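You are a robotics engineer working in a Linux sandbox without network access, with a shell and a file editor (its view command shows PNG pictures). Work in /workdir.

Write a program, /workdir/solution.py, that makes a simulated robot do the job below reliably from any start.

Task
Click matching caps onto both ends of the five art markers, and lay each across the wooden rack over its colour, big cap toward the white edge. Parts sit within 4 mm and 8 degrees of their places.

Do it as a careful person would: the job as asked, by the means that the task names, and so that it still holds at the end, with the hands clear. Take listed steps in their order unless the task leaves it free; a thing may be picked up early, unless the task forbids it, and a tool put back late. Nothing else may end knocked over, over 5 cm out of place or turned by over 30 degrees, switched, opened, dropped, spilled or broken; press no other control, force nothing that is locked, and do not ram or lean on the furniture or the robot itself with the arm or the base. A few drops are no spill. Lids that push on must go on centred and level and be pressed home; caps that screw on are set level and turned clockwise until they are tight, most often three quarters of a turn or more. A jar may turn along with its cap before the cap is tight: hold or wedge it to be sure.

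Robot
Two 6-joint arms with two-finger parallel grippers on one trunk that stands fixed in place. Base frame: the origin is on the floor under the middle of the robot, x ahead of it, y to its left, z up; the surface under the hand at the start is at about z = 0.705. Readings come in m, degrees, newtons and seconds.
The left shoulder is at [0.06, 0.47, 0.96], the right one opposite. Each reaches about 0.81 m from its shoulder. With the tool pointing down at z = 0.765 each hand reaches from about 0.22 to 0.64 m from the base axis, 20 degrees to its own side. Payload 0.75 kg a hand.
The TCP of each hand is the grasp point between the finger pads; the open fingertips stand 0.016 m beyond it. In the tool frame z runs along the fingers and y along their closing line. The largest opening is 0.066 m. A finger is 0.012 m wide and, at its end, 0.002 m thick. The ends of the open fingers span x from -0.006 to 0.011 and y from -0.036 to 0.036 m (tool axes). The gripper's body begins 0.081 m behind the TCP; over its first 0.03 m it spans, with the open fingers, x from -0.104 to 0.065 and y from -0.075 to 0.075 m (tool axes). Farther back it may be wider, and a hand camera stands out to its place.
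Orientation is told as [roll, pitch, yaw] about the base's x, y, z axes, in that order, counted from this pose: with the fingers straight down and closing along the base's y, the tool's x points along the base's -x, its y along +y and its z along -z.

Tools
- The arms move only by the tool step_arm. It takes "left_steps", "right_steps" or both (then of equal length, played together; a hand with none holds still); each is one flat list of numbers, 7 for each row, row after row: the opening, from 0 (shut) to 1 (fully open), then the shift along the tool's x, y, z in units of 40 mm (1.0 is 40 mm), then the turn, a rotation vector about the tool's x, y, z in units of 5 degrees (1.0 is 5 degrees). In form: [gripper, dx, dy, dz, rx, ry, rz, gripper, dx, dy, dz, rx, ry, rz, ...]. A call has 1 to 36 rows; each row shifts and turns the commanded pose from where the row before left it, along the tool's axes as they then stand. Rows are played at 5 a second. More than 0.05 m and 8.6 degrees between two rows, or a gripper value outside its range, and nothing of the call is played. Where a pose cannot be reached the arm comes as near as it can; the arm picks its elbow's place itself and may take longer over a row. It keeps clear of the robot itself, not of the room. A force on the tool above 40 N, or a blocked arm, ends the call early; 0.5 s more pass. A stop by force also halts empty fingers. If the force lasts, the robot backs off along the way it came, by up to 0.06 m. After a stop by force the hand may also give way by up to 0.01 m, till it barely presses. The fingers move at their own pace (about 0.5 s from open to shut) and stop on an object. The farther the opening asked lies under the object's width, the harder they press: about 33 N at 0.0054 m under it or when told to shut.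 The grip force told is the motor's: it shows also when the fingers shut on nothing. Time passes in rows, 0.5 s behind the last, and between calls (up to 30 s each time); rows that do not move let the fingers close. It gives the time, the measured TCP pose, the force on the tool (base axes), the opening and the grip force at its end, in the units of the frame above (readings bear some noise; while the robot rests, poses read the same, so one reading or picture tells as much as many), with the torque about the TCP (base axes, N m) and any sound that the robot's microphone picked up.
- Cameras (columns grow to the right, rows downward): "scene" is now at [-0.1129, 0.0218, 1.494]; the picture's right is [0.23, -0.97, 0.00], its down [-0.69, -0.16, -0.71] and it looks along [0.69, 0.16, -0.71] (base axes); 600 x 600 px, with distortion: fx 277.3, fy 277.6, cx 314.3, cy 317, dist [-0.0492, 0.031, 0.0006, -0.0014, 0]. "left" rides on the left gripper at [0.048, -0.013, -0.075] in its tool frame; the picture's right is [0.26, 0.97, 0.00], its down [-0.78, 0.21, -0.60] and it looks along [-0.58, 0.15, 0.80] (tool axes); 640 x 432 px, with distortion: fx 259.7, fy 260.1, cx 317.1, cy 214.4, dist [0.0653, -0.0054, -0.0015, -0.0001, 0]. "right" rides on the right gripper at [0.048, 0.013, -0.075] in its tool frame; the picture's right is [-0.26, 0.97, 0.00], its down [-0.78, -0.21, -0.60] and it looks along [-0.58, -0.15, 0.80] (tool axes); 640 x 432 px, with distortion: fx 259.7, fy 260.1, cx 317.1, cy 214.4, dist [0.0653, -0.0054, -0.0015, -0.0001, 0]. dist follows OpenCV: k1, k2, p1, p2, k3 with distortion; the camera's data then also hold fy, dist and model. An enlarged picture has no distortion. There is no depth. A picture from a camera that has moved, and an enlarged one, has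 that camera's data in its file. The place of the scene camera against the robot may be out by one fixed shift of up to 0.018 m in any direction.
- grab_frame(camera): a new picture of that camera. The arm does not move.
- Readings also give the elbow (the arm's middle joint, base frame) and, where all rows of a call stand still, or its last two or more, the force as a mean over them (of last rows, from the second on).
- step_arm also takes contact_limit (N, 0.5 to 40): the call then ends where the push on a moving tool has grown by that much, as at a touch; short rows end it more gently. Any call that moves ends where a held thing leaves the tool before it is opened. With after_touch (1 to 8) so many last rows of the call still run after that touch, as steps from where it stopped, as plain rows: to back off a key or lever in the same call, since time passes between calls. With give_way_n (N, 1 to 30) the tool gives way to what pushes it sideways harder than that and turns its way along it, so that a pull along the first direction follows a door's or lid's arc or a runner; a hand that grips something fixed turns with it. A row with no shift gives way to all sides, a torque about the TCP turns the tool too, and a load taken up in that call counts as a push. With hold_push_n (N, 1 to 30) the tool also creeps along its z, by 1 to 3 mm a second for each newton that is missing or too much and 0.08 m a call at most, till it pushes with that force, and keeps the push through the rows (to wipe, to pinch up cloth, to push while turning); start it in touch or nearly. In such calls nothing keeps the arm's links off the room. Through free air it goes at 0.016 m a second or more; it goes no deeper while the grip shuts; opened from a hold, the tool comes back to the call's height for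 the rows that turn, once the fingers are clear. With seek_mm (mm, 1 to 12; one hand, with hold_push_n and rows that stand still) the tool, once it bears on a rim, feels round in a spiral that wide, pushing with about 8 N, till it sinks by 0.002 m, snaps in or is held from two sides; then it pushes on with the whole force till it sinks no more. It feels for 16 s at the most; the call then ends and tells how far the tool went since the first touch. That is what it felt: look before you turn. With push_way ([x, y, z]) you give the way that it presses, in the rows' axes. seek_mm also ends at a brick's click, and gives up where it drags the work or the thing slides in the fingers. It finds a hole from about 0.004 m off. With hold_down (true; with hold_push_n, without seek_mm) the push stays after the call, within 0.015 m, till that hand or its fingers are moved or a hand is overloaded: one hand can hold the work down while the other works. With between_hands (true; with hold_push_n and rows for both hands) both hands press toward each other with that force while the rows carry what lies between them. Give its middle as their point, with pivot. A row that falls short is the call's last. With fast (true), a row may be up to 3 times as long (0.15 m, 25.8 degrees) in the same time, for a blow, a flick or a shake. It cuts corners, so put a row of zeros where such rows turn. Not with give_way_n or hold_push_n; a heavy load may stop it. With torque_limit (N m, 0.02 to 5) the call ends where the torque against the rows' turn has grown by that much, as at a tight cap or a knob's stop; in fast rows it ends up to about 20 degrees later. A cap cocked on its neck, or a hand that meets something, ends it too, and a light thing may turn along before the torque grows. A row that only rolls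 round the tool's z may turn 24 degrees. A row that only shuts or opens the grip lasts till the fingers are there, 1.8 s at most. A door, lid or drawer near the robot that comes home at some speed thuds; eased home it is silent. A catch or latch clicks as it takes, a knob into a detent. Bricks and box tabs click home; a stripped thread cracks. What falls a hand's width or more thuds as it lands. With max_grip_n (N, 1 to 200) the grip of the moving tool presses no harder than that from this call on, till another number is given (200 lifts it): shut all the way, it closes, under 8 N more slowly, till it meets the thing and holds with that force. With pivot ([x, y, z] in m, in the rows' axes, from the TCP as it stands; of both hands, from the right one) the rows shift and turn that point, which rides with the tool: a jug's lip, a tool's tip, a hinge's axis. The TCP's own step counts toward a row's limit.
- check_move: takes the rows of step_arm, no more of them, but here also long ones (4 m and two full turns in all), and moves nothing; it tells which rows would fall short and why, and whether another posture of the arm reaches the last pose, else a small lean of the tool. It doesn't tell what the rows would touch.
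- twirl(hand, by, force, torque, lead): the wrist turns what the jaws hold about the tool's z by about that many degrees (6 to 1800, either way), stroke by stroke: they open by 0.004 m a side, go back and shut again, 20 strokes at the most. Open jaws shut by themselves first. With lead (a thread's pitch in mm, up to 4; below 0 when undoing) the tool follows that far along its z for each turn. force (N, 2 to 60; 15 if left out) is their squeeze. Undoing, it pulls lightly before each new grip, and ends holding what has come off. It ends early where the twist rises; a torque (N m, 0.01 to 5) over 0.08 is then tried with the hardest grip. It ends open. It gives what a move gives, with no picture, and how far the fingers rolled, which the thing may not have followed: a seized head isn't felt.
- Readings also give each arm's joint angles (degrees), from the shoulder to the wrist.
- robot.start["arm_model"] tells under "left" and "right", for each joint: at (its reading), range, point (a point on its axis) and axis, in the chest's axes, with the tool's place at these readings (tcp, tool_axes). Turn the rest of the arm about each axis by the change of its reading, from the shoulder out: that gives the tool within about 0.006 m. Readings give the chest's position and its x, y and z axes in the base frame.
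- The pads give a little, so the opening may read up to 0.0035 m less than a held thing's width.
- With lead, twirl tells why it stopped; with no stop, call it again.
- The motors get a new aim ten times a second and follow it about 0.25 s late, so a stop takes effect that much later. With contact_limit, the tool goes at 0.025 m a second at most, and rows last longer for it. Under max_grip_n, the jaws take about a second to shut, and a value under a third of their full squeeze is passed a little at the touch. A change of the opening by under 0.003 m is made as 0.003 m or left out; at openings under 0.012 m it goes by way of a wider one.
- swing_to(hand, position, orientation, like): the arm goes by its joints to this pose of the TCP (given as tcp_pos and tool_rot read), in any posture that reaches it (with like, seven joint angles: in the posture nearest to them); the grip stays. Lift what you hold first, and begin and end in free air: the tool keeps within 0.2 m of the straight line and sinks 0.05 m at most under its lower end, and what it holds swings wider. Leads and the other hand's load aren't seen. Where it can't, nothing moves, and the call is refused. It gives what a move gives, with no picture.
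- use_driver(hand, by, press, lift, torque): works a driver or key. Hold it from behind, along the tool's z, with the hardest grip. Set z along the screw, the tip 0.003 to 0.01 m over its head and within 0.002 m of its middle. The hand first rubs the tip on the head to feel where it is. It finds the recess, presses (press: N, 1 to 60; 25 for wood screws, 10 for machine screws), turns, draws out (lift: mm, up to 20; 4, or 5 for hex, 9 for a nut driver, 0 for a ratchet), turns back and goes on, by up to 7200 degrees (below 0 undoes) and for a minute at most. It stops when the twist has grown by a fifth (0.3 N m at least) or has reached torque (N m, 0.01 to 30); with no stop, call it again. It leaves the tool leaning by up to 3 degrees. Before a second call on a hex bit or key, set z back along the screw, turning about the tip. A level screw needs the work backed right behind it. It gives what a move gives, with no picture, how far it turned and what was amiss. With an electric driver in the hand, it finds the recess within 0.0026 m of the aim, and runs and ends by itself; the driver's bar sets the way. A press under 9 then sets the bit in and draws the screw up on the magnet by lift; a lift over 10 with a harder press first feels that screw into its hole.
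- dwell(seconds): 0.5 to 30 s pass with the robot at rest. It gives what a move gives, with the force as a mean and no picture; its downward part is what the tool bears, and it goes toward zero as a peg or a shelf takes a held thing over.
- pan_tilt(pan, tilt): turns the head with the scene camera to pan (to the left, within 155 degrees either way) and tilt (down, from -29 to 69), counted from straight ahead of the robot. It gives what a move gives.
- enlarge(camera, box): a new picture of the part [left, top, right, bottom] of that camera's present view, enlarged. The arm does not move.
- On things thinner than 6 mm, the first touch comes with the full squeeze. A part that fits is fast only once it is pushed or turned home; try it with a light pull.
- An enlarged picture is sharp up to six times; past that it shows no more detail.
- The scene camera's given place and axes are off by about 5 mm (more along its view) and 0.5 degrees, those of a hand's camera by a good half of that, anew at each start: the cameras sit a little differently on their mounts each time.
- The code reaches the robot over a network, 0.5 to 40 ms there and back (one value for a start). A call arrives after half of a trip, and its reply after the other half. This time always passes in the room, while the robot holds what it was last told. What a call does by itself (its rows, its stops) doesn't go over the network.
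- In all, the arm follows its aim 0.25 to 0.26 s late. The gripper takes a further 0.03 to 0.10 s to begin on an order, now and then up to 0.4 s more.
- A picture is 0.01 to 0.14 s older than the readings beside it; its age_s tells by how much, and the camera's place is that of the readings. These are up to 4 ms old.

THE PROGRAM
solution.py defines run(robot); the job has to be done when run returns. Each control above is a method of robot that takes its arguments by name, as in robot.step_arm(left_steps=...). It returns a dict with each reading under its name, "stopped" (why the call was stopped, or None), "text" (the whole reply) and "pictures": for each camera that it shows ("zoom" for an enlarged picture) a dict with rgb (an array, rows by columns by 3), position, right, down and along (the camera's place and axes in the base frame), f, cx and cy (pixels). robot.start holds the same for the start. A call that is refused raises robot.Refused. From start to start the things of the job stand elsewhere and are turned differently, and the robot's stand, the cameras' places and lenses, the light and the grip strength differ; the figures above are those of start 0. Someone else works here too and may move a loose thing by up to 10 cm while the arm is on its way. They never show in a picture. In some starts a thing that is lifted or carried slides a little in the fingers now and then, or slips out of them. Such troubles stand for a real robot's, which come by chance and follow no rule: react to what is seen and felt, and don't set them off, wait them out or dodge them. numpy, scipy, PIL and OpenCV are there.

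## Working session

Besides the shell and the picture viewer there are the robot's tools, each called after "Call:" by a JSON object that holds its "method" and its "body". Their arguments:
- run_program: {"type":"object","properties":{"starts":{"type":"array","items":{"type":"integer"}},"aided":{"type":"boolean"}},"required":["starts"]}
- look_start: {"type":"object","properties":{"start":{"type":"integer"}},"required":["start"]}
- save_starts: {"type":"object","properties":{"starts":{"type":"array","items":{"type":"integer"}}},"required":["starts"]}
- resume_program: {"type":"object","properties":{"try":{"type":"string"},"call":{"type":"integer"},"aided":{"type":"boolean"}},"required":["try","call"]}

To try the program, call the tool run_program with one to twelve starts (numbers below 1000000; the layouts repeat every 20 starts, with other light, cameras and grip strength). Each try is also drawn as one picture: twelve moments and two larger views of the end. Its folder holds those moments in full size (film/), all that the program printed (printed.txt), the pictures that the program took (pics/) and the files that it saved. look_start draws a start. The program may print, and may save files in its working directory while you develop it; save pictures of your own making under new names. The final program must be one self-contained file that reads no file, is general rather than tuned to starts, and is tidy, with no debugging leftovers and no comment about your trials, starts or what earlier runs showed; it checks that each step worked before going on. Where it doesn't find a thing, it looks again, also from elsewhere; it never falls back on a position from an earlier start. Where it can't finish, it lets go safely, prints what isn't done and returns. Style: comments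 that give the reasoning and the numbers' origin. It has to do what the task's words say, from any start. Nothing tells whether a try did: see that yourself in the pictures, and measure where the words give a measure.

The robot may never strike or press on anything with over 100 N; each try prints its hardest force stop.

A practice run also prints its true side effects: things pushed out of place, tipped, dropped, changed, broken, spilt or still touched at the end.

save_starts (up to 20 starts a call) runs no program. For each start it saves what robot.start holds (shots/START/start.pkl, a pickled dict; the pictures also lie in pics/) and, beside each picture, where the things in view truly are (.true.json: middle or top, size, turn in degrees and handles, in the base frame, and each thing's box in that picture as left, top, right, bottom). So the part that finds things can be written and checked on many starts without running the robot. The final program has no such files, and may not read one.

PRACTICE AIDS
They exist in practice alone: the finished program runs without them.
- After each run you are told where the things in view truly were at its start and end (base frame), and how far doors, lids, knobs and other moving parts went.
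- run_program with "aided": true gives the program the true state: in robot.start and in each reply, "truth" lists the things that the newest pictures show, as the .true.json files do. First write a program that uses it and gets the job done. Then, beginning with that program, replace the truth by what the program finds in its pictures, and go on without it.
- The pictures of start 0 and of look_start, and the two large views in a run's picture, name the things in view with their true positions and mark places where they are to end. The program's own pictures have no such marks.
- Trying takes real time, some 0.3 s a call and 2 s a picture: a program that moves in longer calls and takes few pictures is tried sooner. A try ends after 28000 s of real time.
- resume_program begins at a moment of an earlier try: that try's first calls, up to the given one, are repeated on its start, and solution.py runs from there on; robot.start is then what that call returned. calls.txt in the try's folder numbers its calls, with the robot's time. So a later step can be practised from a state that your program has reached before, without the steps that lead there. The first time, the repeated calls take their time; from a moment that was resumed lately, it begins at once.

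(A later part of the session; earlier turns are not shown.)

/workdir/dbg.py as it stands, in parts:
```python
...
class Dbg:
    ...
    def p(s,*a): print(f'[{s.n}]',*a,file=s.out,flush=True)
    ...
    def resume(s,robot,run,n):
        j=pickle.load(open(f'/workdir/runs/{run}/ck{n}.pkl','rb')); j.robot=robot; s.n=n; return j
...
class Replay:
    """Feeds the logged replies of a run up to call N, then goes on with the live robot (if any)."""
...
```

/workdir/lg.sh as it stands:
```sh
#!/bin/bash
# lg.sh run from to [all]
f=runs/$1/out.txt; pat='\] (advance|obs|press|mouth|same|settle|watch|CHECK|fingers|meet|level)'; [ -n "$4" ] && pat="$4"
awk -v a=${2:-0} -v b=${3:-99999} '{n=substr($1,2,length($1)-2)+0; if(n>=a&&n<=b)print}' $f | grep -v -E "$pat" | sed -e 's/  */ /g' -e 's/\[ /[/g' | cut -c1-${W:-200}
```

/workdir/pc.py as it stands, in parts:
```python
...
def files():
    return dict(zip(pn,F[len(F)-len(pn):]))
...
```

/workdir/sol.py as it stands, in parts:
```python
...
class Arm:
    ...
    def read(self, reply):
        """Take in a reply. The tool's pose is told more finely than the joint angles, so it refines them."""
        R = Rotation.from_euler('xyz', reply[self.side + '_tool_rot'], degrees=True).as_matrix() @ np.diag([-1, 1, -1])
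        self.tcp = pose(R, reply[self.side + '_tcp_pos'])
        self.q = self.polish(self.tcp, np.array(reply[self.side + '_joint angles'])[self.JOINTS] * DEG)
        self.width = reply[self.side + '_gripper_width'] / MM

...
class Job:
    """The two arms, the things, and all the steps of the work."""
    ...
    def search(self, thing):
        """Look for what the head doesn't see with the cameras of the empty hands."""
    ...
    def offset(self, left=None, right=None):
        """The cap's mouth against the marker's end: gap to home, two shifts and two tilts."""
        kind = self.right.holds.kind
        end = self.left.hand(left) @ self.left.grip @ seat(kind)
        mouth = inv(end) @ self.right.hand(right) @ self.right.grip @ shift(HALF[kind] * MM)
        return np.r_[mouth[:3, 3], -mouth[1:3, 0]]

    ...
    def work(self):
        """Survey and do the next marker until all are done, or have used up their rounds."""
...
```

View /workdir/m.png

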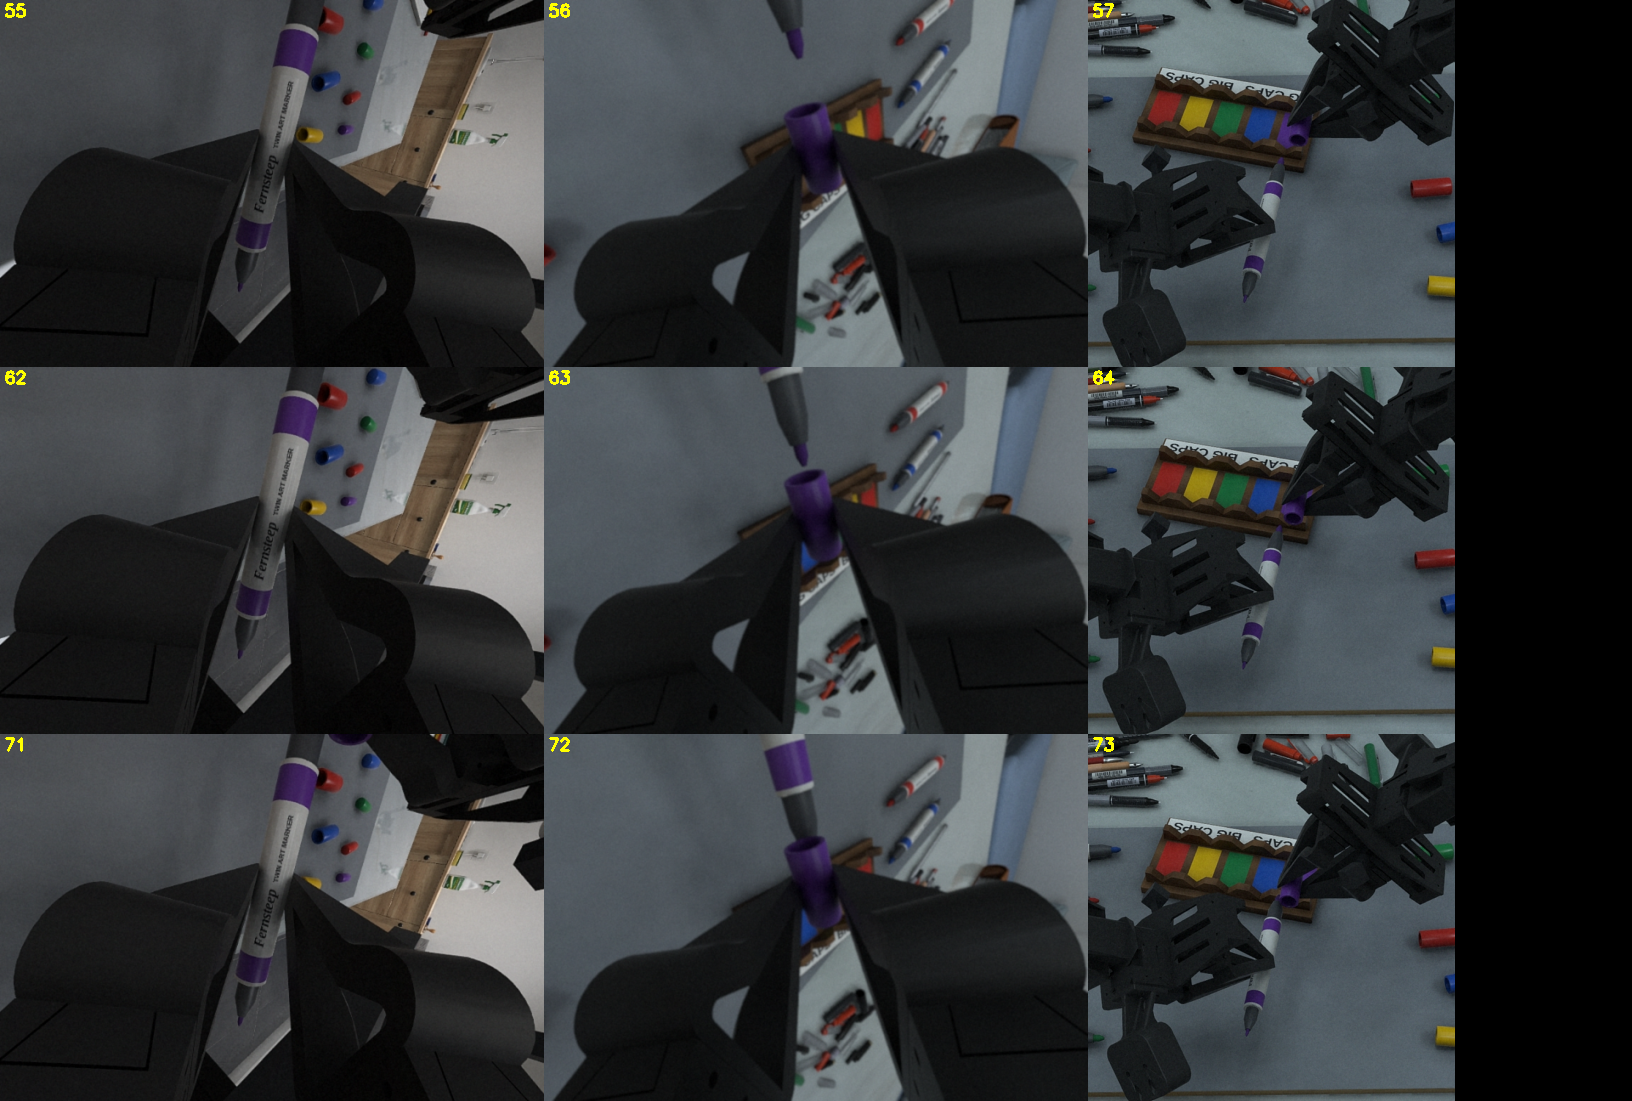

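```bash
cd /workdir && cat > wst.py <<'EOF'
import re,glob,numpy as np,sys
rows=[]
for f in sorted(glob.glob('runs/03[4678]*/out.txt')+glob.glob('runs/04[2-9]*/out.txt')):
    L=open(f).read().split('\n'); run=f.split('/')[1]
    for i,l in enumerate(L):
        if '] watch' in l:
            o=L[i-1]; gap=float(re.findall(r'-?[\d.]+',l.split('watch')[1])[0])
            m=re.search(r'<(\w+) marker>(.*?)<(\w+) \w+ cap>(.*?)hits',o)
            if not m: continue
            g=lambda s,c:tuple(map(int,(re.search(r' '+c+r'(\d+)/(\d+)',s) or [0,0,0])[1:3])) if re.search(r' '+c+r'(\d+)/(\d+)',s) is None else tuple(map(int,re.search(r' '+c+r'(\d+)/(\d+)',s).groups()))
            rows.append((run,l.split(']')[0][1:],m[1],m[3],gap,g(m[2],'r'),g(m[2],'s'),g(m[4],'s'),g(m[4],'l')))
for kind,bands in (('big',[(45,99),(31,45),(19,31),(0,19)]),('small',[(41,99),(26,41),(14,26),(0,14)])):
    for lo,hi in bands:
        R=[r for r in rows if r[3]==kind and lo<r[4]<=hi]
        if not R: continue
        P=lambda v:np.percentile(v,[0,2,10,50]).round(2)
        print(kind,lo,hi,len(R),'r hits',P([r[5][0] for r in R]),'tried',P([r[5][1] for r in R]),'share',P([r[5][0]/max(r[5][1],1) for r in R]),'| m s',P([r[6][0] for r in R]),'| cap s',P([r[7][0] for r in R]))
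        if hi<99:
            for r in R:
                if r[5][0]<.3*r[5][1] or r[7][0]<10: print('     ',*r)
EOF
python3 wst.py | sed -e 's/  */ /g' -e 's/\[ /[/g'
```

```text
big 45 99 23 r hits [0. 0. 0.4 7. ] tried [0. 0.44 5. 11. ] share [0. 0. 0.06 0.91] | m s [91. 97.16 113.8 133. ] | cap s [19. 19. 22. 29.]
big 31 45 112 r hits [4. 6.22 11.1 27. ] tried [26. 26. 28. 32.] share [0.15 0.22 0.34 0.87] | m s [63. 76.86 102. 127.5 ] | cap s [5. 9.22 16.2 26. ]
 034_start31 662 purple big 38.54 (33, 35) (92, 188) (7, 75) (19, 26)
 034_start38 401 green big 32.33 (38, 47) (109, 188) (9, 75) (0, 0)
 037_start210 64 purple big 35.48 (10, 35) (140, 188) (26, 75) (0, 0)
 037_start210 364 green big 39.13 (6, 29) (121, 188) (27, 75) (0, 0)
 038_start306 590 green big 37.8 (37, 37) (91, 188) (5, 75) (22, 37)
 038_start309 58 purple big 35.1 (10, 35) (140, 188) (26, 75) (0, 0)
 038_start309 718 yellow big 37.55 (13, 46) (130, 188) (21, 75) (57, 67)
 042_start510 59 purple big 37.03 (8, 32) (142, 188) (24, 75) (0, 0)
 042_start510 206 blue big 38.87 (8, 29) (144, 188) (28, 75) (0, 0)
 042_start510 433 green big 39.96 (6, 30) (116, 188) (28, 75) (0, 0)
 042_start510 716 red big 39.45 (7, 27) (107, 188) (24, 75) (0, 0)
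 042_start514 57 purple big 41.24 (4, 27) (139, 188) (19, 75) (0, 0)
big 19 31 113 r hits [2. 20. 26. 41.] tried [45. 46. 52. 56.] share [0.04 0.37 0.51 0.73] | m s [50. 77.96 91.2 119. ] | cap s [0. 4.24 9.2 20. ]
 034_start31 670 purple big 24.39 (47, 56) (92, 188) (6, 75) (8, 31)
 037_start211 611 purple big 25.23 (41, 52) (107, 188) (6, 75) (0, 0)
 037_start219 72 purple big 26.94 (34, 53) (99, 188) (8, 75) (19, 41)
 037_start219 364 green big 24.1 (38, 57) (101, 188) (9, 75) (16, 55)
 038_start306 69 purple big 26.1 (42, 57) (87, 188) (5, 75) (13, 37)
 038_start306 569 green big 24.88 (54, 62) (89, 188) (4, 75) (9, 43)
 038_start306 598 green big 25.69 (56, 63) (87, 188) (4, 75) (9, 43)
 038_start306 626 green big 22.59 (53, 64) (91, 188) (5, 75) (12, 47)
 038_start309 342 blue big 25.68 (35, 54) (109, 188) (8, 75) (28, 51)
 042_start409 206 blue big 25.41 (33, 53) (111, 188) (9, 75) (26, 51)
 042_start511 646 purple big 23.15 (54, 67) (108, 188) (5, 75) (0, 0)
 042_start514 64 purple big 26.24 (2, 55) (131, 188) (0, 75) (0, 0)
big 0 19 113 r hits [10. 33.24 43. 51. ] tried [69. 73.48 79. 81. ] share [0.12 0.42 0.54 0.63] | m s [44. 81.24 87.4 107. ] | cap s [0. 3. 4.2 13. ]
 034_start31 532 blue big 11.95 (57, 82) (108, 188) (5, 75) (0, 0)
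 034_start31 678 purple big 12.64 (55, 82) (91, 188) (3, 75) (10, 33)
 034_start38 418 green big 11.72 (60, 83) (102, 188) (7, 75) (0, 0)
 037_start204 363 green big 12.33 (52, 83) (94, 188) (6, 75) (29, 55)
 037_start204 498 yellow big 11.43 (48, 81) (101, 188) (9, 75) (26, 54)
 037_start211 488 blue big 12.47 (55, 79) (110, 188) (4, 75) (15, 16)
 037_start211 619 purple big 13.17 (56, 79) (96, 188) (4, 75) (14, 15)
 037_start218 362 green big 12.88 (57, 81) (104, 188) (8, 75) (0, 0)
 037_start219 80 purple big 11.8 (51, 80) (87, 188) (3, 75) (16, 46)
 037_start219 228 blue big 11.49 (55, 83) (94, 188) (1, 75) (22, 53)
 037_start219 372 green big 12.31 (52, 82) (101, 188) (6, 75) (20, 56)
 038_start306 77 purple big 12.0 (51, 81) (87, 188) (3, 75) (15, 42)
 038_start306 577 green big 10.14 (56, 82) (84, 188) (4, 75) (11, 54)
 038_start306 606 green big 12.59 (59, 84) (86, 188) (3, 75) (9, 53)
 038_start306 634 green big 11.18 (60, 85) (90, 188) (4, 75) (17, 53)
 038_start306 892 yellow big 11.06 (52, 83) (101, 188) (7, 75) (35, 65)
 038_start309 350 blue big 11.06 (46, 82) (102, 188) (6, 75) (23, 52)
 038_start309 492 green big 10.78 (43, 79) (105, 188) (4, 75) (24, 63)
 042_start409 214 blue big 11.33 (45, 80) (104, 188) (7, 75) (20, 53)
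 042_start409 632 green big 11.77 (47, 80) (106, 188) (6, 75) (25, 57)
 042_start511 509 blue big 12.94 (56, 84) (106, 188) (6, 75) (11, 13)
 042_start511 655 purple big 12.43 (52, 83) (102, 188) (4, 75) (15, 16)
 042_start514 73 purple big 12.09 (10, 81) (115, 188) (0, 75) (0, 15)
small 41 99 1 r hits [7. 7. 7. 7.] tried [10. 10. 10. 10.] share [0.7 0.7 0.7 0.7] | m s [98. 98. 98. 98.] | cap s [21. 21. 21. 21.]
small 26 41 111 r hits [7. 9. 15. 30.] tried [23. 26.2 29. 41. ] share [0.19 0.24 0.41 0.79] | m s [50. 87.2 117. 139. ] | cap s [5. 11. 13. 22.]
 037_start210 117 purple small 34.79 (9, 36) (146, 198) (24, 63) (30, 54)
 037_start210 414 green small 33.07 (9, 43) (136, 198) (22, 63) (32, 52)
 037_start210 700 red small 32.36 (12, 44) (116, 198) (26, 63) (37, 55)
 042_start405 399 green small 34.39 (30, 40) (126, 198) (5, 63) (25, 41)
 042_start510 109 purple small 32.88 (7, 37) (152, 198) (25, 63) (32, 55)
 042_start510 259 blue small 33.7 (10, 35) (142, 198) (23, 63) (36, 49)
 042_start510 483 green small 33.62 (9, 37) (140, 198) (24, 63) (33, 52)
 042_start510 774 red small 31.99 (10, 40) (108, 198) (24, 63) (42, 58)
small 14 26 113 r hits [19. 23.48 35.2 50. ] tried [51. 52. 55. 64.] share [0.35 0.4 0.63 0.77] | m s [45. 89.72 114.2 131. ] | cap s [3. 4. 8. 15.]
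 034_start23 142 purple small 20.06 (60, 69) (135, 198) (9, 63) (19, 47)
 037_start202 112 purple small 21.65 (55, 57) (127, 198) (7, 63) (22, 44)
 037_start204 408 green small 17.37 (44, 70) (131, 198) (4, 63) (0, 0)
 037_start205 443 green small 19.19 (54, 61) (122, 198) (4, 63) (12, 45)
 037_start205 660 purple small 19.89 (54, 63) (124, 188) (9, 63) (26, 49)
 037_start210 284 blue small 19.29 (30, 64) (126, 198) (7, 63) (18, 44)
 037_start219 271 blue small 20.93 (62, 69) (135, 198) (6, 63) (0, 0)
 042_start401 405 green small 19.8 (44, 52) (126, 198) (4, 63) (18, 45)
 042_start405 121 red small 20.29 (49, 61) (113, 198) (8, 63) (17, 35)
 042_start405 408 green small 20.26 (54, 67) (117, 198) (3, 63) (15, 44)
 042_start405 581 blue small 20.11 (58, 69) (117, 188) (8, 63) (25, 47)
 042_start514 126 purple small 19.35 (56, 66) (45, 198) (4, 63) (12, 41)
 042_start514 344 blue small 18.85 (56, 68) (110, 198) (7, 63) (17, 41)
 042_start514 622 green small 20.19 (57, 64) (117, 198) (5, 63) (14, 37)
 042_start514 907 red small 19.88 (47, 61) (89, 198) (6, 63) (22, 41)
small 0 14 112 r hits [31. 35. 38. 45.5] tried [70. 72. 74. 77.] share [0.41 0.46 0.5 0.6 ] | m s [45. 83.2 110. 123.5] | cap s [0. 3. 4. 11.]
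 034_start23 153 purple small 10.46 (49, 78) (123, 198) (8, 63) (17, 50)
 034_start23 353 blue small 10.4 (58, 78) (126, 198) (9, 63) (22, 50)
 034_start31 422 green small 10.25 (37, 76) (124, 198) (9, 63) (18, 48)
 034_start31 586 blue small 7.65 (46, 78) (135, 198) (6, 63) (11, 50)
 034_start38 166 purple small 8.69 (44, 76) (129, 198) (9, 63) (0, 0)
 036_start105 132 red small 9.63 (55, 77) (124, 198) (3, 63) (12, 14)
 036_start105 302 yellow small 10.61 (41, 75) (113, 198) (8, 63) (32, 47)
 037_start202 120 purple small 10.15 (56, 77) (121, 198) (4, 63) (15, 40)
 037_start202 268 blue small 10.01 (57, 77) (126, 198) (4, 63) (22, 45)
 037_start204 416 green small 9.63 (41, 77) (126, 198) (7, 63) (0, 0)
 037_start205 135 red small 10.1 (53, 76) (119, 198) (5, 63) (10, 13)
 037_start205 319 yellow small 9.7 (47, 77) (112, 198) (5, 63) (32, 41)
 037_start205 451 green small 8.93 (51, 76) (117, 198) (4, 63) (12, 43)
 037_start205 532 blue small 9.28 (52, 77) (111, 188) (4, 63) (16, 45)
 037_start205 668 purple small 9.52 (50, 77) (112, 188) (4, 63) (15, 44)
 037_start210 292 blue small 9.6 (38, 77) (124, 198) (4, 63) (18, 44)
 037_start210 430 green small 7.83 (37, 71) (119, 198) (8, 63) (18, 46)
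 037_start211 123 red small 9.77 (47, 74) (124, 198) (8, 63) (19, 47)
 037_start211 539 blue small 10.21 (48, 74) (124, 198) (8, 63) (29, 59)
 037_start219 279 blue small 9.92 (50, 79) (126, 198) (6, 63) (0, 0)
 037_start219 441 green small 7.4 (40, 72) (114, 198) (4, 63) (0, 0)
 037_start219 707 yellow small 9.26 (48, 79) (129, 198) (6, 63) (0, 0)
 038_start306 950 yellow small 7.52 (44, 81) (140, 198) (6, 63) (0, 0)
 038_start309 202 purple small 9.74 (41, 75) (123, 198) (9, 63) (17, 59)
 038_start317 799 red small 10.25 (52, 77) (121, 198) (4, 63) (20, 43)
 042_start401 276 blue small 8.02 (54, 78) (72, 198) (5, 63) (23, 44)
 042_start401 413 green small 9.26 (50, 73) (118, 198) (4, 63) (16, 45)
 042_start401 549 yellow small 7.98 (48, 75) (122, 198) (6, 63) (31, 45)
 042_start405 129 red small 9.73 (43, 77) (112, 198) (5, 63) (11, 34)
 042_start405 277 yellow small 8.16 (41, 78) (112, 198) (4, 63) (28, 41)
 042_start405 416 green small 9.65 (44, 73) (115, 198) (4, 63) (12, 44)
 042_start405 589 blue small 9.85 (48, 78) (110, 188) (3, 63) (17, 45)
 042_start405 725 purple small 10.04 (48, 78) (110, 188) (4, 63) (18, 47)
 042_start510 274 blue small 7.64 (35, 77) (123, 198) (4, 63) (18, 45)
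 042_start510 500 green small 10.12 (31, 76) (123, 198) (8, 63) (16, 47)
 042_start511 264 yellow small 10.43 (48, 80) (126, 198) (8, 63) (28, 55)
 042_start511 568 blue small 7.25 (44, 81) (124, 198) (0, 63) (16, 52)
 042_start513 369 green small 10.41 (43, 75) (122, 188) (8, 63) (0, 0)
 042_start514 134 purple small 9.75 (52, 77) (45, 198) (4, 63) (11, 41)
 042_start514 352 blue small 9.9 (55, 76) (110, 198) (4, 63) (16, 41)
 042_start514 630 green small 7.88 (46, 76) (113, 198) (3, 63) (15, 42)
 042_start514 768 yellow small 9.89 (53, 76) (118, 198) (0, 63) (18, 40)
 042_start514 915 red small 9.89 (39, 76) (81, 198) (5, 63) (20, 39)
```

```bash
cd /workdir && W=200 bash lg.sh 042_start409 1008 1075 '\] (same|fit|mouth|fingers|stances|misfit)' | head -60
```

```text
[1008] obs left [-0.66 -0.97 -0.2 0.07 -0.12 -0.03] <red marker> [0.85 -0.11 -0.2 0.85 0.11] l113/154 hits 218 315
[1008] raising 1107 1.0 (array([0.26, -0.06, 0.79]), array([-0.32, -0.56]), np.float64(0.0), array([15., -90.]))
[1015] obs left [0. 0. 0. -0. 0. 0.] <red marker> [0.03 -0.02 -0.51 0.72 -0.21] l96/123 hits 96 123
[1020] obs left [-2.14 -0.39 1.29 0.16 -0.46 -0.32] <red marker> [0.02 -0.08 0.38 -0.97 0.12] l83/131 s142/205 hits 240 463
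[1026] settle left 5 [-2.63 0.83 -1.13] [-0.01 -0.01 0.53]
[1031] settle right 2 [0.13 -0.07 -0.38] [-0.34 0.1 -0.01]
[1033] obs left [-0.63 1.12 -0.24 -0. 0.05 0.01] right [-1.98 -1.48 0.18 0.61 0.08 0.22] <red marker> [0.06 0.18 -0.94 1.23 -0.47] l83/126 r145/197 hits 268 366
[1034] settle right 1 [-0.24 0.04 -1.38] [0.36 0.16 0.33]
[1036] obs left [-0.41 0.61 0.04 0. -0.01 -0.01] right [-0.09 -0.37 0.1 0.03 0.06 0.05] <red marker> [-0.02 0.07 0.02 0.11 -0.09] l79/117 r142/193 hits 254 347
[1037] settle right 1 [0.2 -0.17 -0.25] [-0.11 -0.15 0.41]
[1038] settle right 1 [-0.02 0.27 0.1 ] [0.9 -0.14 -0.19]
[1038] poke 3.0 [-0.05 0.05 0.89] [0. 0. 0.] [-2.7, 2.4, 5.5] [4.5, 10.1, 1.8]
[1039] poke 3.0 [-0.94 -1. -1.11] [0. 0. 0.] [-2.4, 2.6, 5.8] [4.0, 7.2, 2.3]
[1040] poke 3.0 [-1.73 -2.49 -1.42] [-0. -0.1 -0. ] [-2.7, 2.0, 7.0] [-1.3, -0.9, 1.0]
[1041] poke 3.0 [-2. -3.1 -3.03] [-0. -0.1 -0. ] [-0.9, 2.0, 6.3] [2.0, 6.3, 5.8]
[1042] poke 3.0 [-2.32 -3.53 -3.33] [0.03 -0.02 -0.2 ] [-1.6, 1.7, 6.1] [0.6, 1.1, 6.4]
[1043] poke 1.5 [-2.07 -3.08 -3.32] [0.13 -0.02 -0.2 ] [-0.9, 2.2, 5.4] [0.6, 5.2, 10.4]
[1044] poke 1.5 [-2.36 -3.34 -3.51] [0.16 -0.02 -0.3 ] [-1.4, 2.2, 5.2] [-2.2, -2.8, 9.4]
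[1045] poke 1.5 [-2.25 -3.35 -3.51] [0.55 0.08 -0.4 ] [-1.4, 1.8, 6.1] [-0.7, 1.1, 11.5]
[1046] poke 1.5 [-2.13 -3.13 -3.51] [0.58 0.16 -0.4 ] [-1.5, 2.8, 6.3] [-1.0, 0.6, 12.6]
[1047] poke 1.5 [-1.8 -3.35 -3.54] [0.83 0.14 -0.4 ] [-1.6, 1.1, 5.3] [-4.1, -8.1, 9.8]
[1048] poke 1.5 [-2.07 -3.67 -3.64] [0.83 0.14 -0.4 ] [-0.5, 1.7, 7.0] [-5.4, -6.4, 10.9]
[1049] poke 1.5 [-1.97 -3.57 -3.74] [0.93 0.24 -0.4 ] [-0.3, 1.9, 6.5] [-4.0, -4.5, 13.1]
[1050] poke 1.5 [-1.84 -3.45 -3.74] [1.03 0.24 -0.5 ] [-0.6, 1.8, 6.0] [-2.8, -4.4, 14.3]
[1051] poke 1.5 [-1.52 -2.92 -3.63] [1.22 0.34 -0.46] [-0.9, 1.2, 5.6] [-2.8, -3.6, 15.5]
[1052] poke 1.5 [-1.28 -2.07 -3.43] [1.15 0.43 -0.46] [-0.4, 2.3, 5.2] [-2.6, -2.5, 16.6]
[1053] poke 1.5 [-1.25 -1.9 -3.41] [1.35 0.54 -0.46] [-1.8, 2.7, 4.8] [-3.7, -8.1, 15.5]
[1063] obs left [0.62 -1.86 -0.06 -0.05 -0.15 0.11] <red marker> [-0.12 -0.03 0.93 -1.65 0.24] l72/135 s128/205 hits 214 467
[1069] settle left 5 [-3.06 1.15 -0.87] [-0.36 0.09 0.1 ]
[1074] settle right 2 [-0.04 -1.19 -0.81] [0.04 0.02 -0.11]
```

```bash
cd /workdir && for f in runs/03[4678]*/out.txt runs/042*/out.txt; do awk -v f=$(basename $(dirname $f)) '/\] poke/{last=$0; n++; next} /SOUND snap/{if(n){print f,"SNAP after",n,last; n=0}; next} {if(n){print f,"NO after",n,last; n=0}}' $f; done | sed -e 's/  */ /g' -e 's/\[ /[/g' | cut -c1-150; grep -E '\] press' runs/042_start409/out.txt | sed -e 's/  */ /g' -e 's/\[ /[/g' | awk '{n=substr($1,2,length($1)-2)+0; if((n>=950&&n<=966)||(n>=60&&n<=76))print}'
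```

```text
037_start202 SNAP after 11 [361] poke 1.5 [-1.12 -1.92 0.57] [-1.07 -0.6 -0.53] [-0.6, 0.1, -0.8] [0.0, -1.4, 18.5]
037_start202 NO after 1 [362] poke 1.5 [-1.82 -1.32 -0.33] [-1.53 -1.08 -0.64] [0.1, 0.4, -1.9] [6.0, 8.9, 23.6]
037_start219 NO after 16 [533] poke 1.5 [-0.43 -1.66 -1.52] [1.76 0.07 -0.35] [0.9, -0.9, 3.0] [0.5, 5.0, 20.6]
037_start219 SNAP after 16 [576] poke 1.5 [-0.43 -1.74 -3.02] [0.37 0.82 -1.6 ] [1.4, 0.6, -1.3] [-1.0, -0.2, 18.4]
042_start405 SNAP after 9 [510] poke 1.5 [-0.54 -1.98 1.25] [-0.99 -0.48 -0.27] [-3.3, 4.0, 4.5] [5.8, 5.2, 19.6]
042_start405 NO after 1 [511] poke 1.5 [-1.89 -1.9 0.53] [-2.17 -1.12 -0.19] [-3.0, 2.5, 3.3] [5.5, 7.2, 20.2]
042_start409 NO after 16 [373] poke 1.5 [-1.26 -2.45 -2.58] [0.56 0.08 -0.4 ] [1.3, 0.6, 3.5] [-1.2, -0.3, 21.4]
042_start409 NO after 16 [410] poke 1.5 [-1.14 -3.08 -4.15] [-0.1 0.54 -1.58] [0.4, 0.3, -1.6] [-2.5, -4.8, 19.5]
042_start409 NO after 16 [448] poke 1.5 [-1.21 -3.09 -4.96] [0.64 0.89 -2.01] [0.6, 0.6, -1.4] [-2.3, -4.0, 19.0]
042_start409 SNAP after 16 [541] poke 1.5 [-0.33 -2.15 -2.84] [0.68 0.08 -0.36] [-0.8, 3.7, 3.8] [2.4, 1.9, 21.7]
042_start409 NO after 16 [1053] poke 1.5 [-1.25 -1.9 -3.41] [1.35 0.54 -0.46] [-1.8, 2.7, 4.8] [-3.7, -8.1, 15.5]
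042_start409 NO after 16 [1096] poke 1.5 [-1.45 -3.05 -4.3 ] [0.18 1. -0.13] [1.5, 0.5, 4.1] [-0.6, -2.2, 19.5]
042_start409 NO after 16 [1139] poke 1.5 [-0.92 -2.25 -4.73] [1.54 1.03 -0.33] [-0.1, 0.0, 6.8] [-0.9, -1.9, 18.0]
042_start409 NO after 16 [1237] poke 1.5 [-1.22 -3.05 -4.01] [0.68 0.92 -0.26] [1.3, 0.6, 2.0] [-2.3, -5.3, 18.7]
042_start409 NO after 16 [1281] poke 1.5 [-1. -2.45 -4.13] [1.35 0.97 -0.36] [-1.6, 3.8, 11.2] [-1.6, -7.3, 18.4]
042_start409 NO after 16 [1326] poke 1.5 [-1.28 -2.54 -4.2 ] [1.16 0.44 -0.19] [-0.6, 2.8, 13.7] [-1.4, -2.4, 20.7]
042_start510 SNAP after 8 [368] poke 1.5 [-1.48 -1.45 2.85] [-1.89 -0.3 -0.3 ] [1.0, -0.7, -1.6] [7.9, 8.0, 19.5]
042_start510 NO after 1 [369] poke 1.5 [-2.18 -1.44 2.25] [-2.51 -0.9 -0. ] [0.1, -3.5, -0.7] [0.3, 2.6, 19.4]
042_start510 SNAP after 12 [870] poke 1.5 [-0.76 -1.94 -1.74] [0.45 0.6 -0.2 ] [-2.0, 2.3, 5.6] [9.8, 7.8, 19.8]
042_start510 NO after 1 [871] poke 1.5 [-0.77 -1.92 -1.74] [0.44 0.6 -0.21] [-1.3, 2.3, 6.6] [3.0, 3.0, 17.5]
042_start514 NO after 16 [1012] poke 1.5 [-1.33 -2.79 -3.75] [0.06 0.37 -0.52] [0.6, 2.0, -0.1] [-2.3, -7.1, 17.2]
042_start514 SNAP after 11 [1051] poke 1.5 [-0.58 -1.35 -4.2 ] [-0.28 0.31 -0.51] [-0.1, 0.4, 0.8] [0.9, -1.2, 20.3]
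042_start514 NO after 1 [1052] poke 1.5 [-0.99 -1.38 -5.1 ] [-0.44 0.17 -0.51] [1.3, -0.6, 1.5] [2.4, 1.8, 23.0]
[71] press 3.0 [4.75 0.98 -0.69] [-0.9 -0.39] [-3.3, 2.6, -1.7] [5.7, 3.1, -1.1]
[72] press 6.0 [0.48 1.08 -1.09] [-1.37 -0.64] [-4.6, 1.1, -0.6] [16.1, 8.7, -0.9]
[73] press 9.0 [0.27 1.41 -1.1 ] [-0.61 -0.5 ] [-12.8, 6.4, -0.8] [13.9, 4.9, -0.6]
[74] press 12.0 [0.13 1.45 -1.28] [-1.03 -0.66] [-10.4, 3.1, -0.4] [11.1, 2.8, -1.5]
[75] press 15.0 [-0.61 1.76 -1.38] [-1.1 -0.59] [-14.9, 6.1, 0.9] [21.9, 9.6, -1.6]
[956] press 3.0 [1.03 0.07 0.66] [-0.24 -0.31] [2.2, -2.3, -0.7] [7.4, 3.8, 0.0]
[957] press 6.0 [-0.04 -0.01 0.65] [0.19 0.23] [-6.6, 1.7, 2.3] [6.4, 2.7, -1.6]
[958] press 9.0 [-0.09 -0.02 -0.22] [-0.07 -0.19] [-11.4, 3.8, 0.7] [6.7, 0.5, -1.0]
[959] press 12.0 [-0.08 0.18 -0.59] [0.31 -0.01] [-16.2, 4.7, 2.6] [5.2, -2.9, -2.3]
[960] press 15.0 [-0.68 1.2 -1.02] [-0.8 -0.46] [-14.9, 1.6, 3.9] [23.1, 6.7, -2.3]
[961] press 16.5 [-0.64 1.15 -1.2 ] [-0.19 -0.21] [-20.6, 5.6, 4.1] [17.5, 0.9, -0.4]
[962] press 18.0 [-0.83 1.18 -1.12] [-0.36 0.07] [-18.0, 3.5, 1.0] [19.7, 2.8, -0.7]
[963] press 19.5 [-2.08 2.24 -1.83] [-0.76 -0.65] [-16.7, 0.2, 2.3] [19.3, 2.5, -2.2]
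[964] press 21.0 [-2.06 1.86 -2.12] [-0.38 -0.44] [-23.6, 3.4, 2.0] [27.0, 6.5, -1.1]
[965] press 22.5 [-3.63 2.6 -2.34] [-0.77 -0.62] [-20.9, 2.0, 4.5] [17.6, -2.5, -1.2]
```

```bash
cd /workdir && mkdir -p ws && cat > wds.py <<'EOF'
# replay traced runs with the code that made them, and dump the state at every watch() and meet()
import sys,copy
from dbg import *
run=sys.argv[1]; os.chdir('tmp'); os.makedirs('w'+run,exist_ok=True); os.chdir('w'+run)
d=Dbg(draw=False); sol.print=lambda *a:None; d.check=lambda j:None
R=Replay(None,run,9,10**6); j=d.resume(R,run,9); R.N=max(R.log)
sv=Job.survey; first_=[1]
def survey(self):
    if first_: first_.pop()
    else: sv(self)
Job.survey=survey
def snap(j):
    r=j.robot; j.robot=None; p=j.plain; j.plain={k:{**v,'rgb':np.zeros(v['rgb'].shape[:2]+(0,))} for k,v in p.items()}; rep=j.reply; j.reply=None
    s=copy.deepcopy(j); j.robot,j.plain,j.reply=r,p,rep; return s
out=[]; meets=[]; w=Job.watch; m=Job.meet
def watch(self,afresh=False):
    s=snap(self); n=R.n; v=w(self,afresh)
    out.append(dict(run=run,n=n+3,job=s,afresh=afresh,pics=[(R.log[k]['pic'],R.files[k]) for k in (n+1,n+2,n+3)],after=self.offset(),post=snap(self),truth=R.log[n+3]['truth'])); return v
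def meet(self): meets.append((run,R.n,snap(self))); return m(self)
Job.watch,Job.meet=watch,meet
try: j.work()
except StopIteration: pass
pickle.dump((out,meets),open(f'/workdir/ws/{run}.pkl','wb')); print(run,len(out),len(meets),R.n,R.N)
EOF
export OMP_NUM_THREADS=1 OPENBLAS_NUM_THREADS=1; time (ls runs | grep ^042 | PYTHONPATH=/workdir xargs -P2 -n1 python3 wds.py 2>&1 | tail -12)
```

```text
    import sol, pickle, cv2, numpy as np, os, time
  File "/workdir/sol.py", line 17, in <module>
    import cv2
ModuleNotFoundError: No module named 'cv2'
Traceback (most recent call last):
  File "/workdir/wds.py", line 3, in <module>
    from dbg import *
  File "/workdir/dbg.py", line 1, in <module>
    import sol, pickle, cv2, numpy as np, os, time
  File "/workdir/sol.py", line 17, in <module>
    import cv2
ModuleNotFoundError: No module named 'cv2'
real	0m0.164s
user	0m0.247s
sys	0m0.050s
```

```bash
cd /workdir && export OMP_NUM_THREADS=1 OPENBLAS_NUM_THREADS=1; sed -i '1a import sys; sys.path.insert(0,"/workdir")' wds.py; time (ls runs | grep ^042 | xargs -P2 -n1 python3 wds.py 2>&1 | tail -12)
```

```text
042_start401 31 10 723 723
042_start405 31 10 814 814
042_start510 31 10 902 902
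042_start409 31 10 1359 1359
042_start511 31 10 748 748
042_start513 31 10 744 744
042_start516 31 10 731 731
042_start514 31 10 1336 1336
real	5m41.506s
user	10m5.456s
sys	0m3.793s
```

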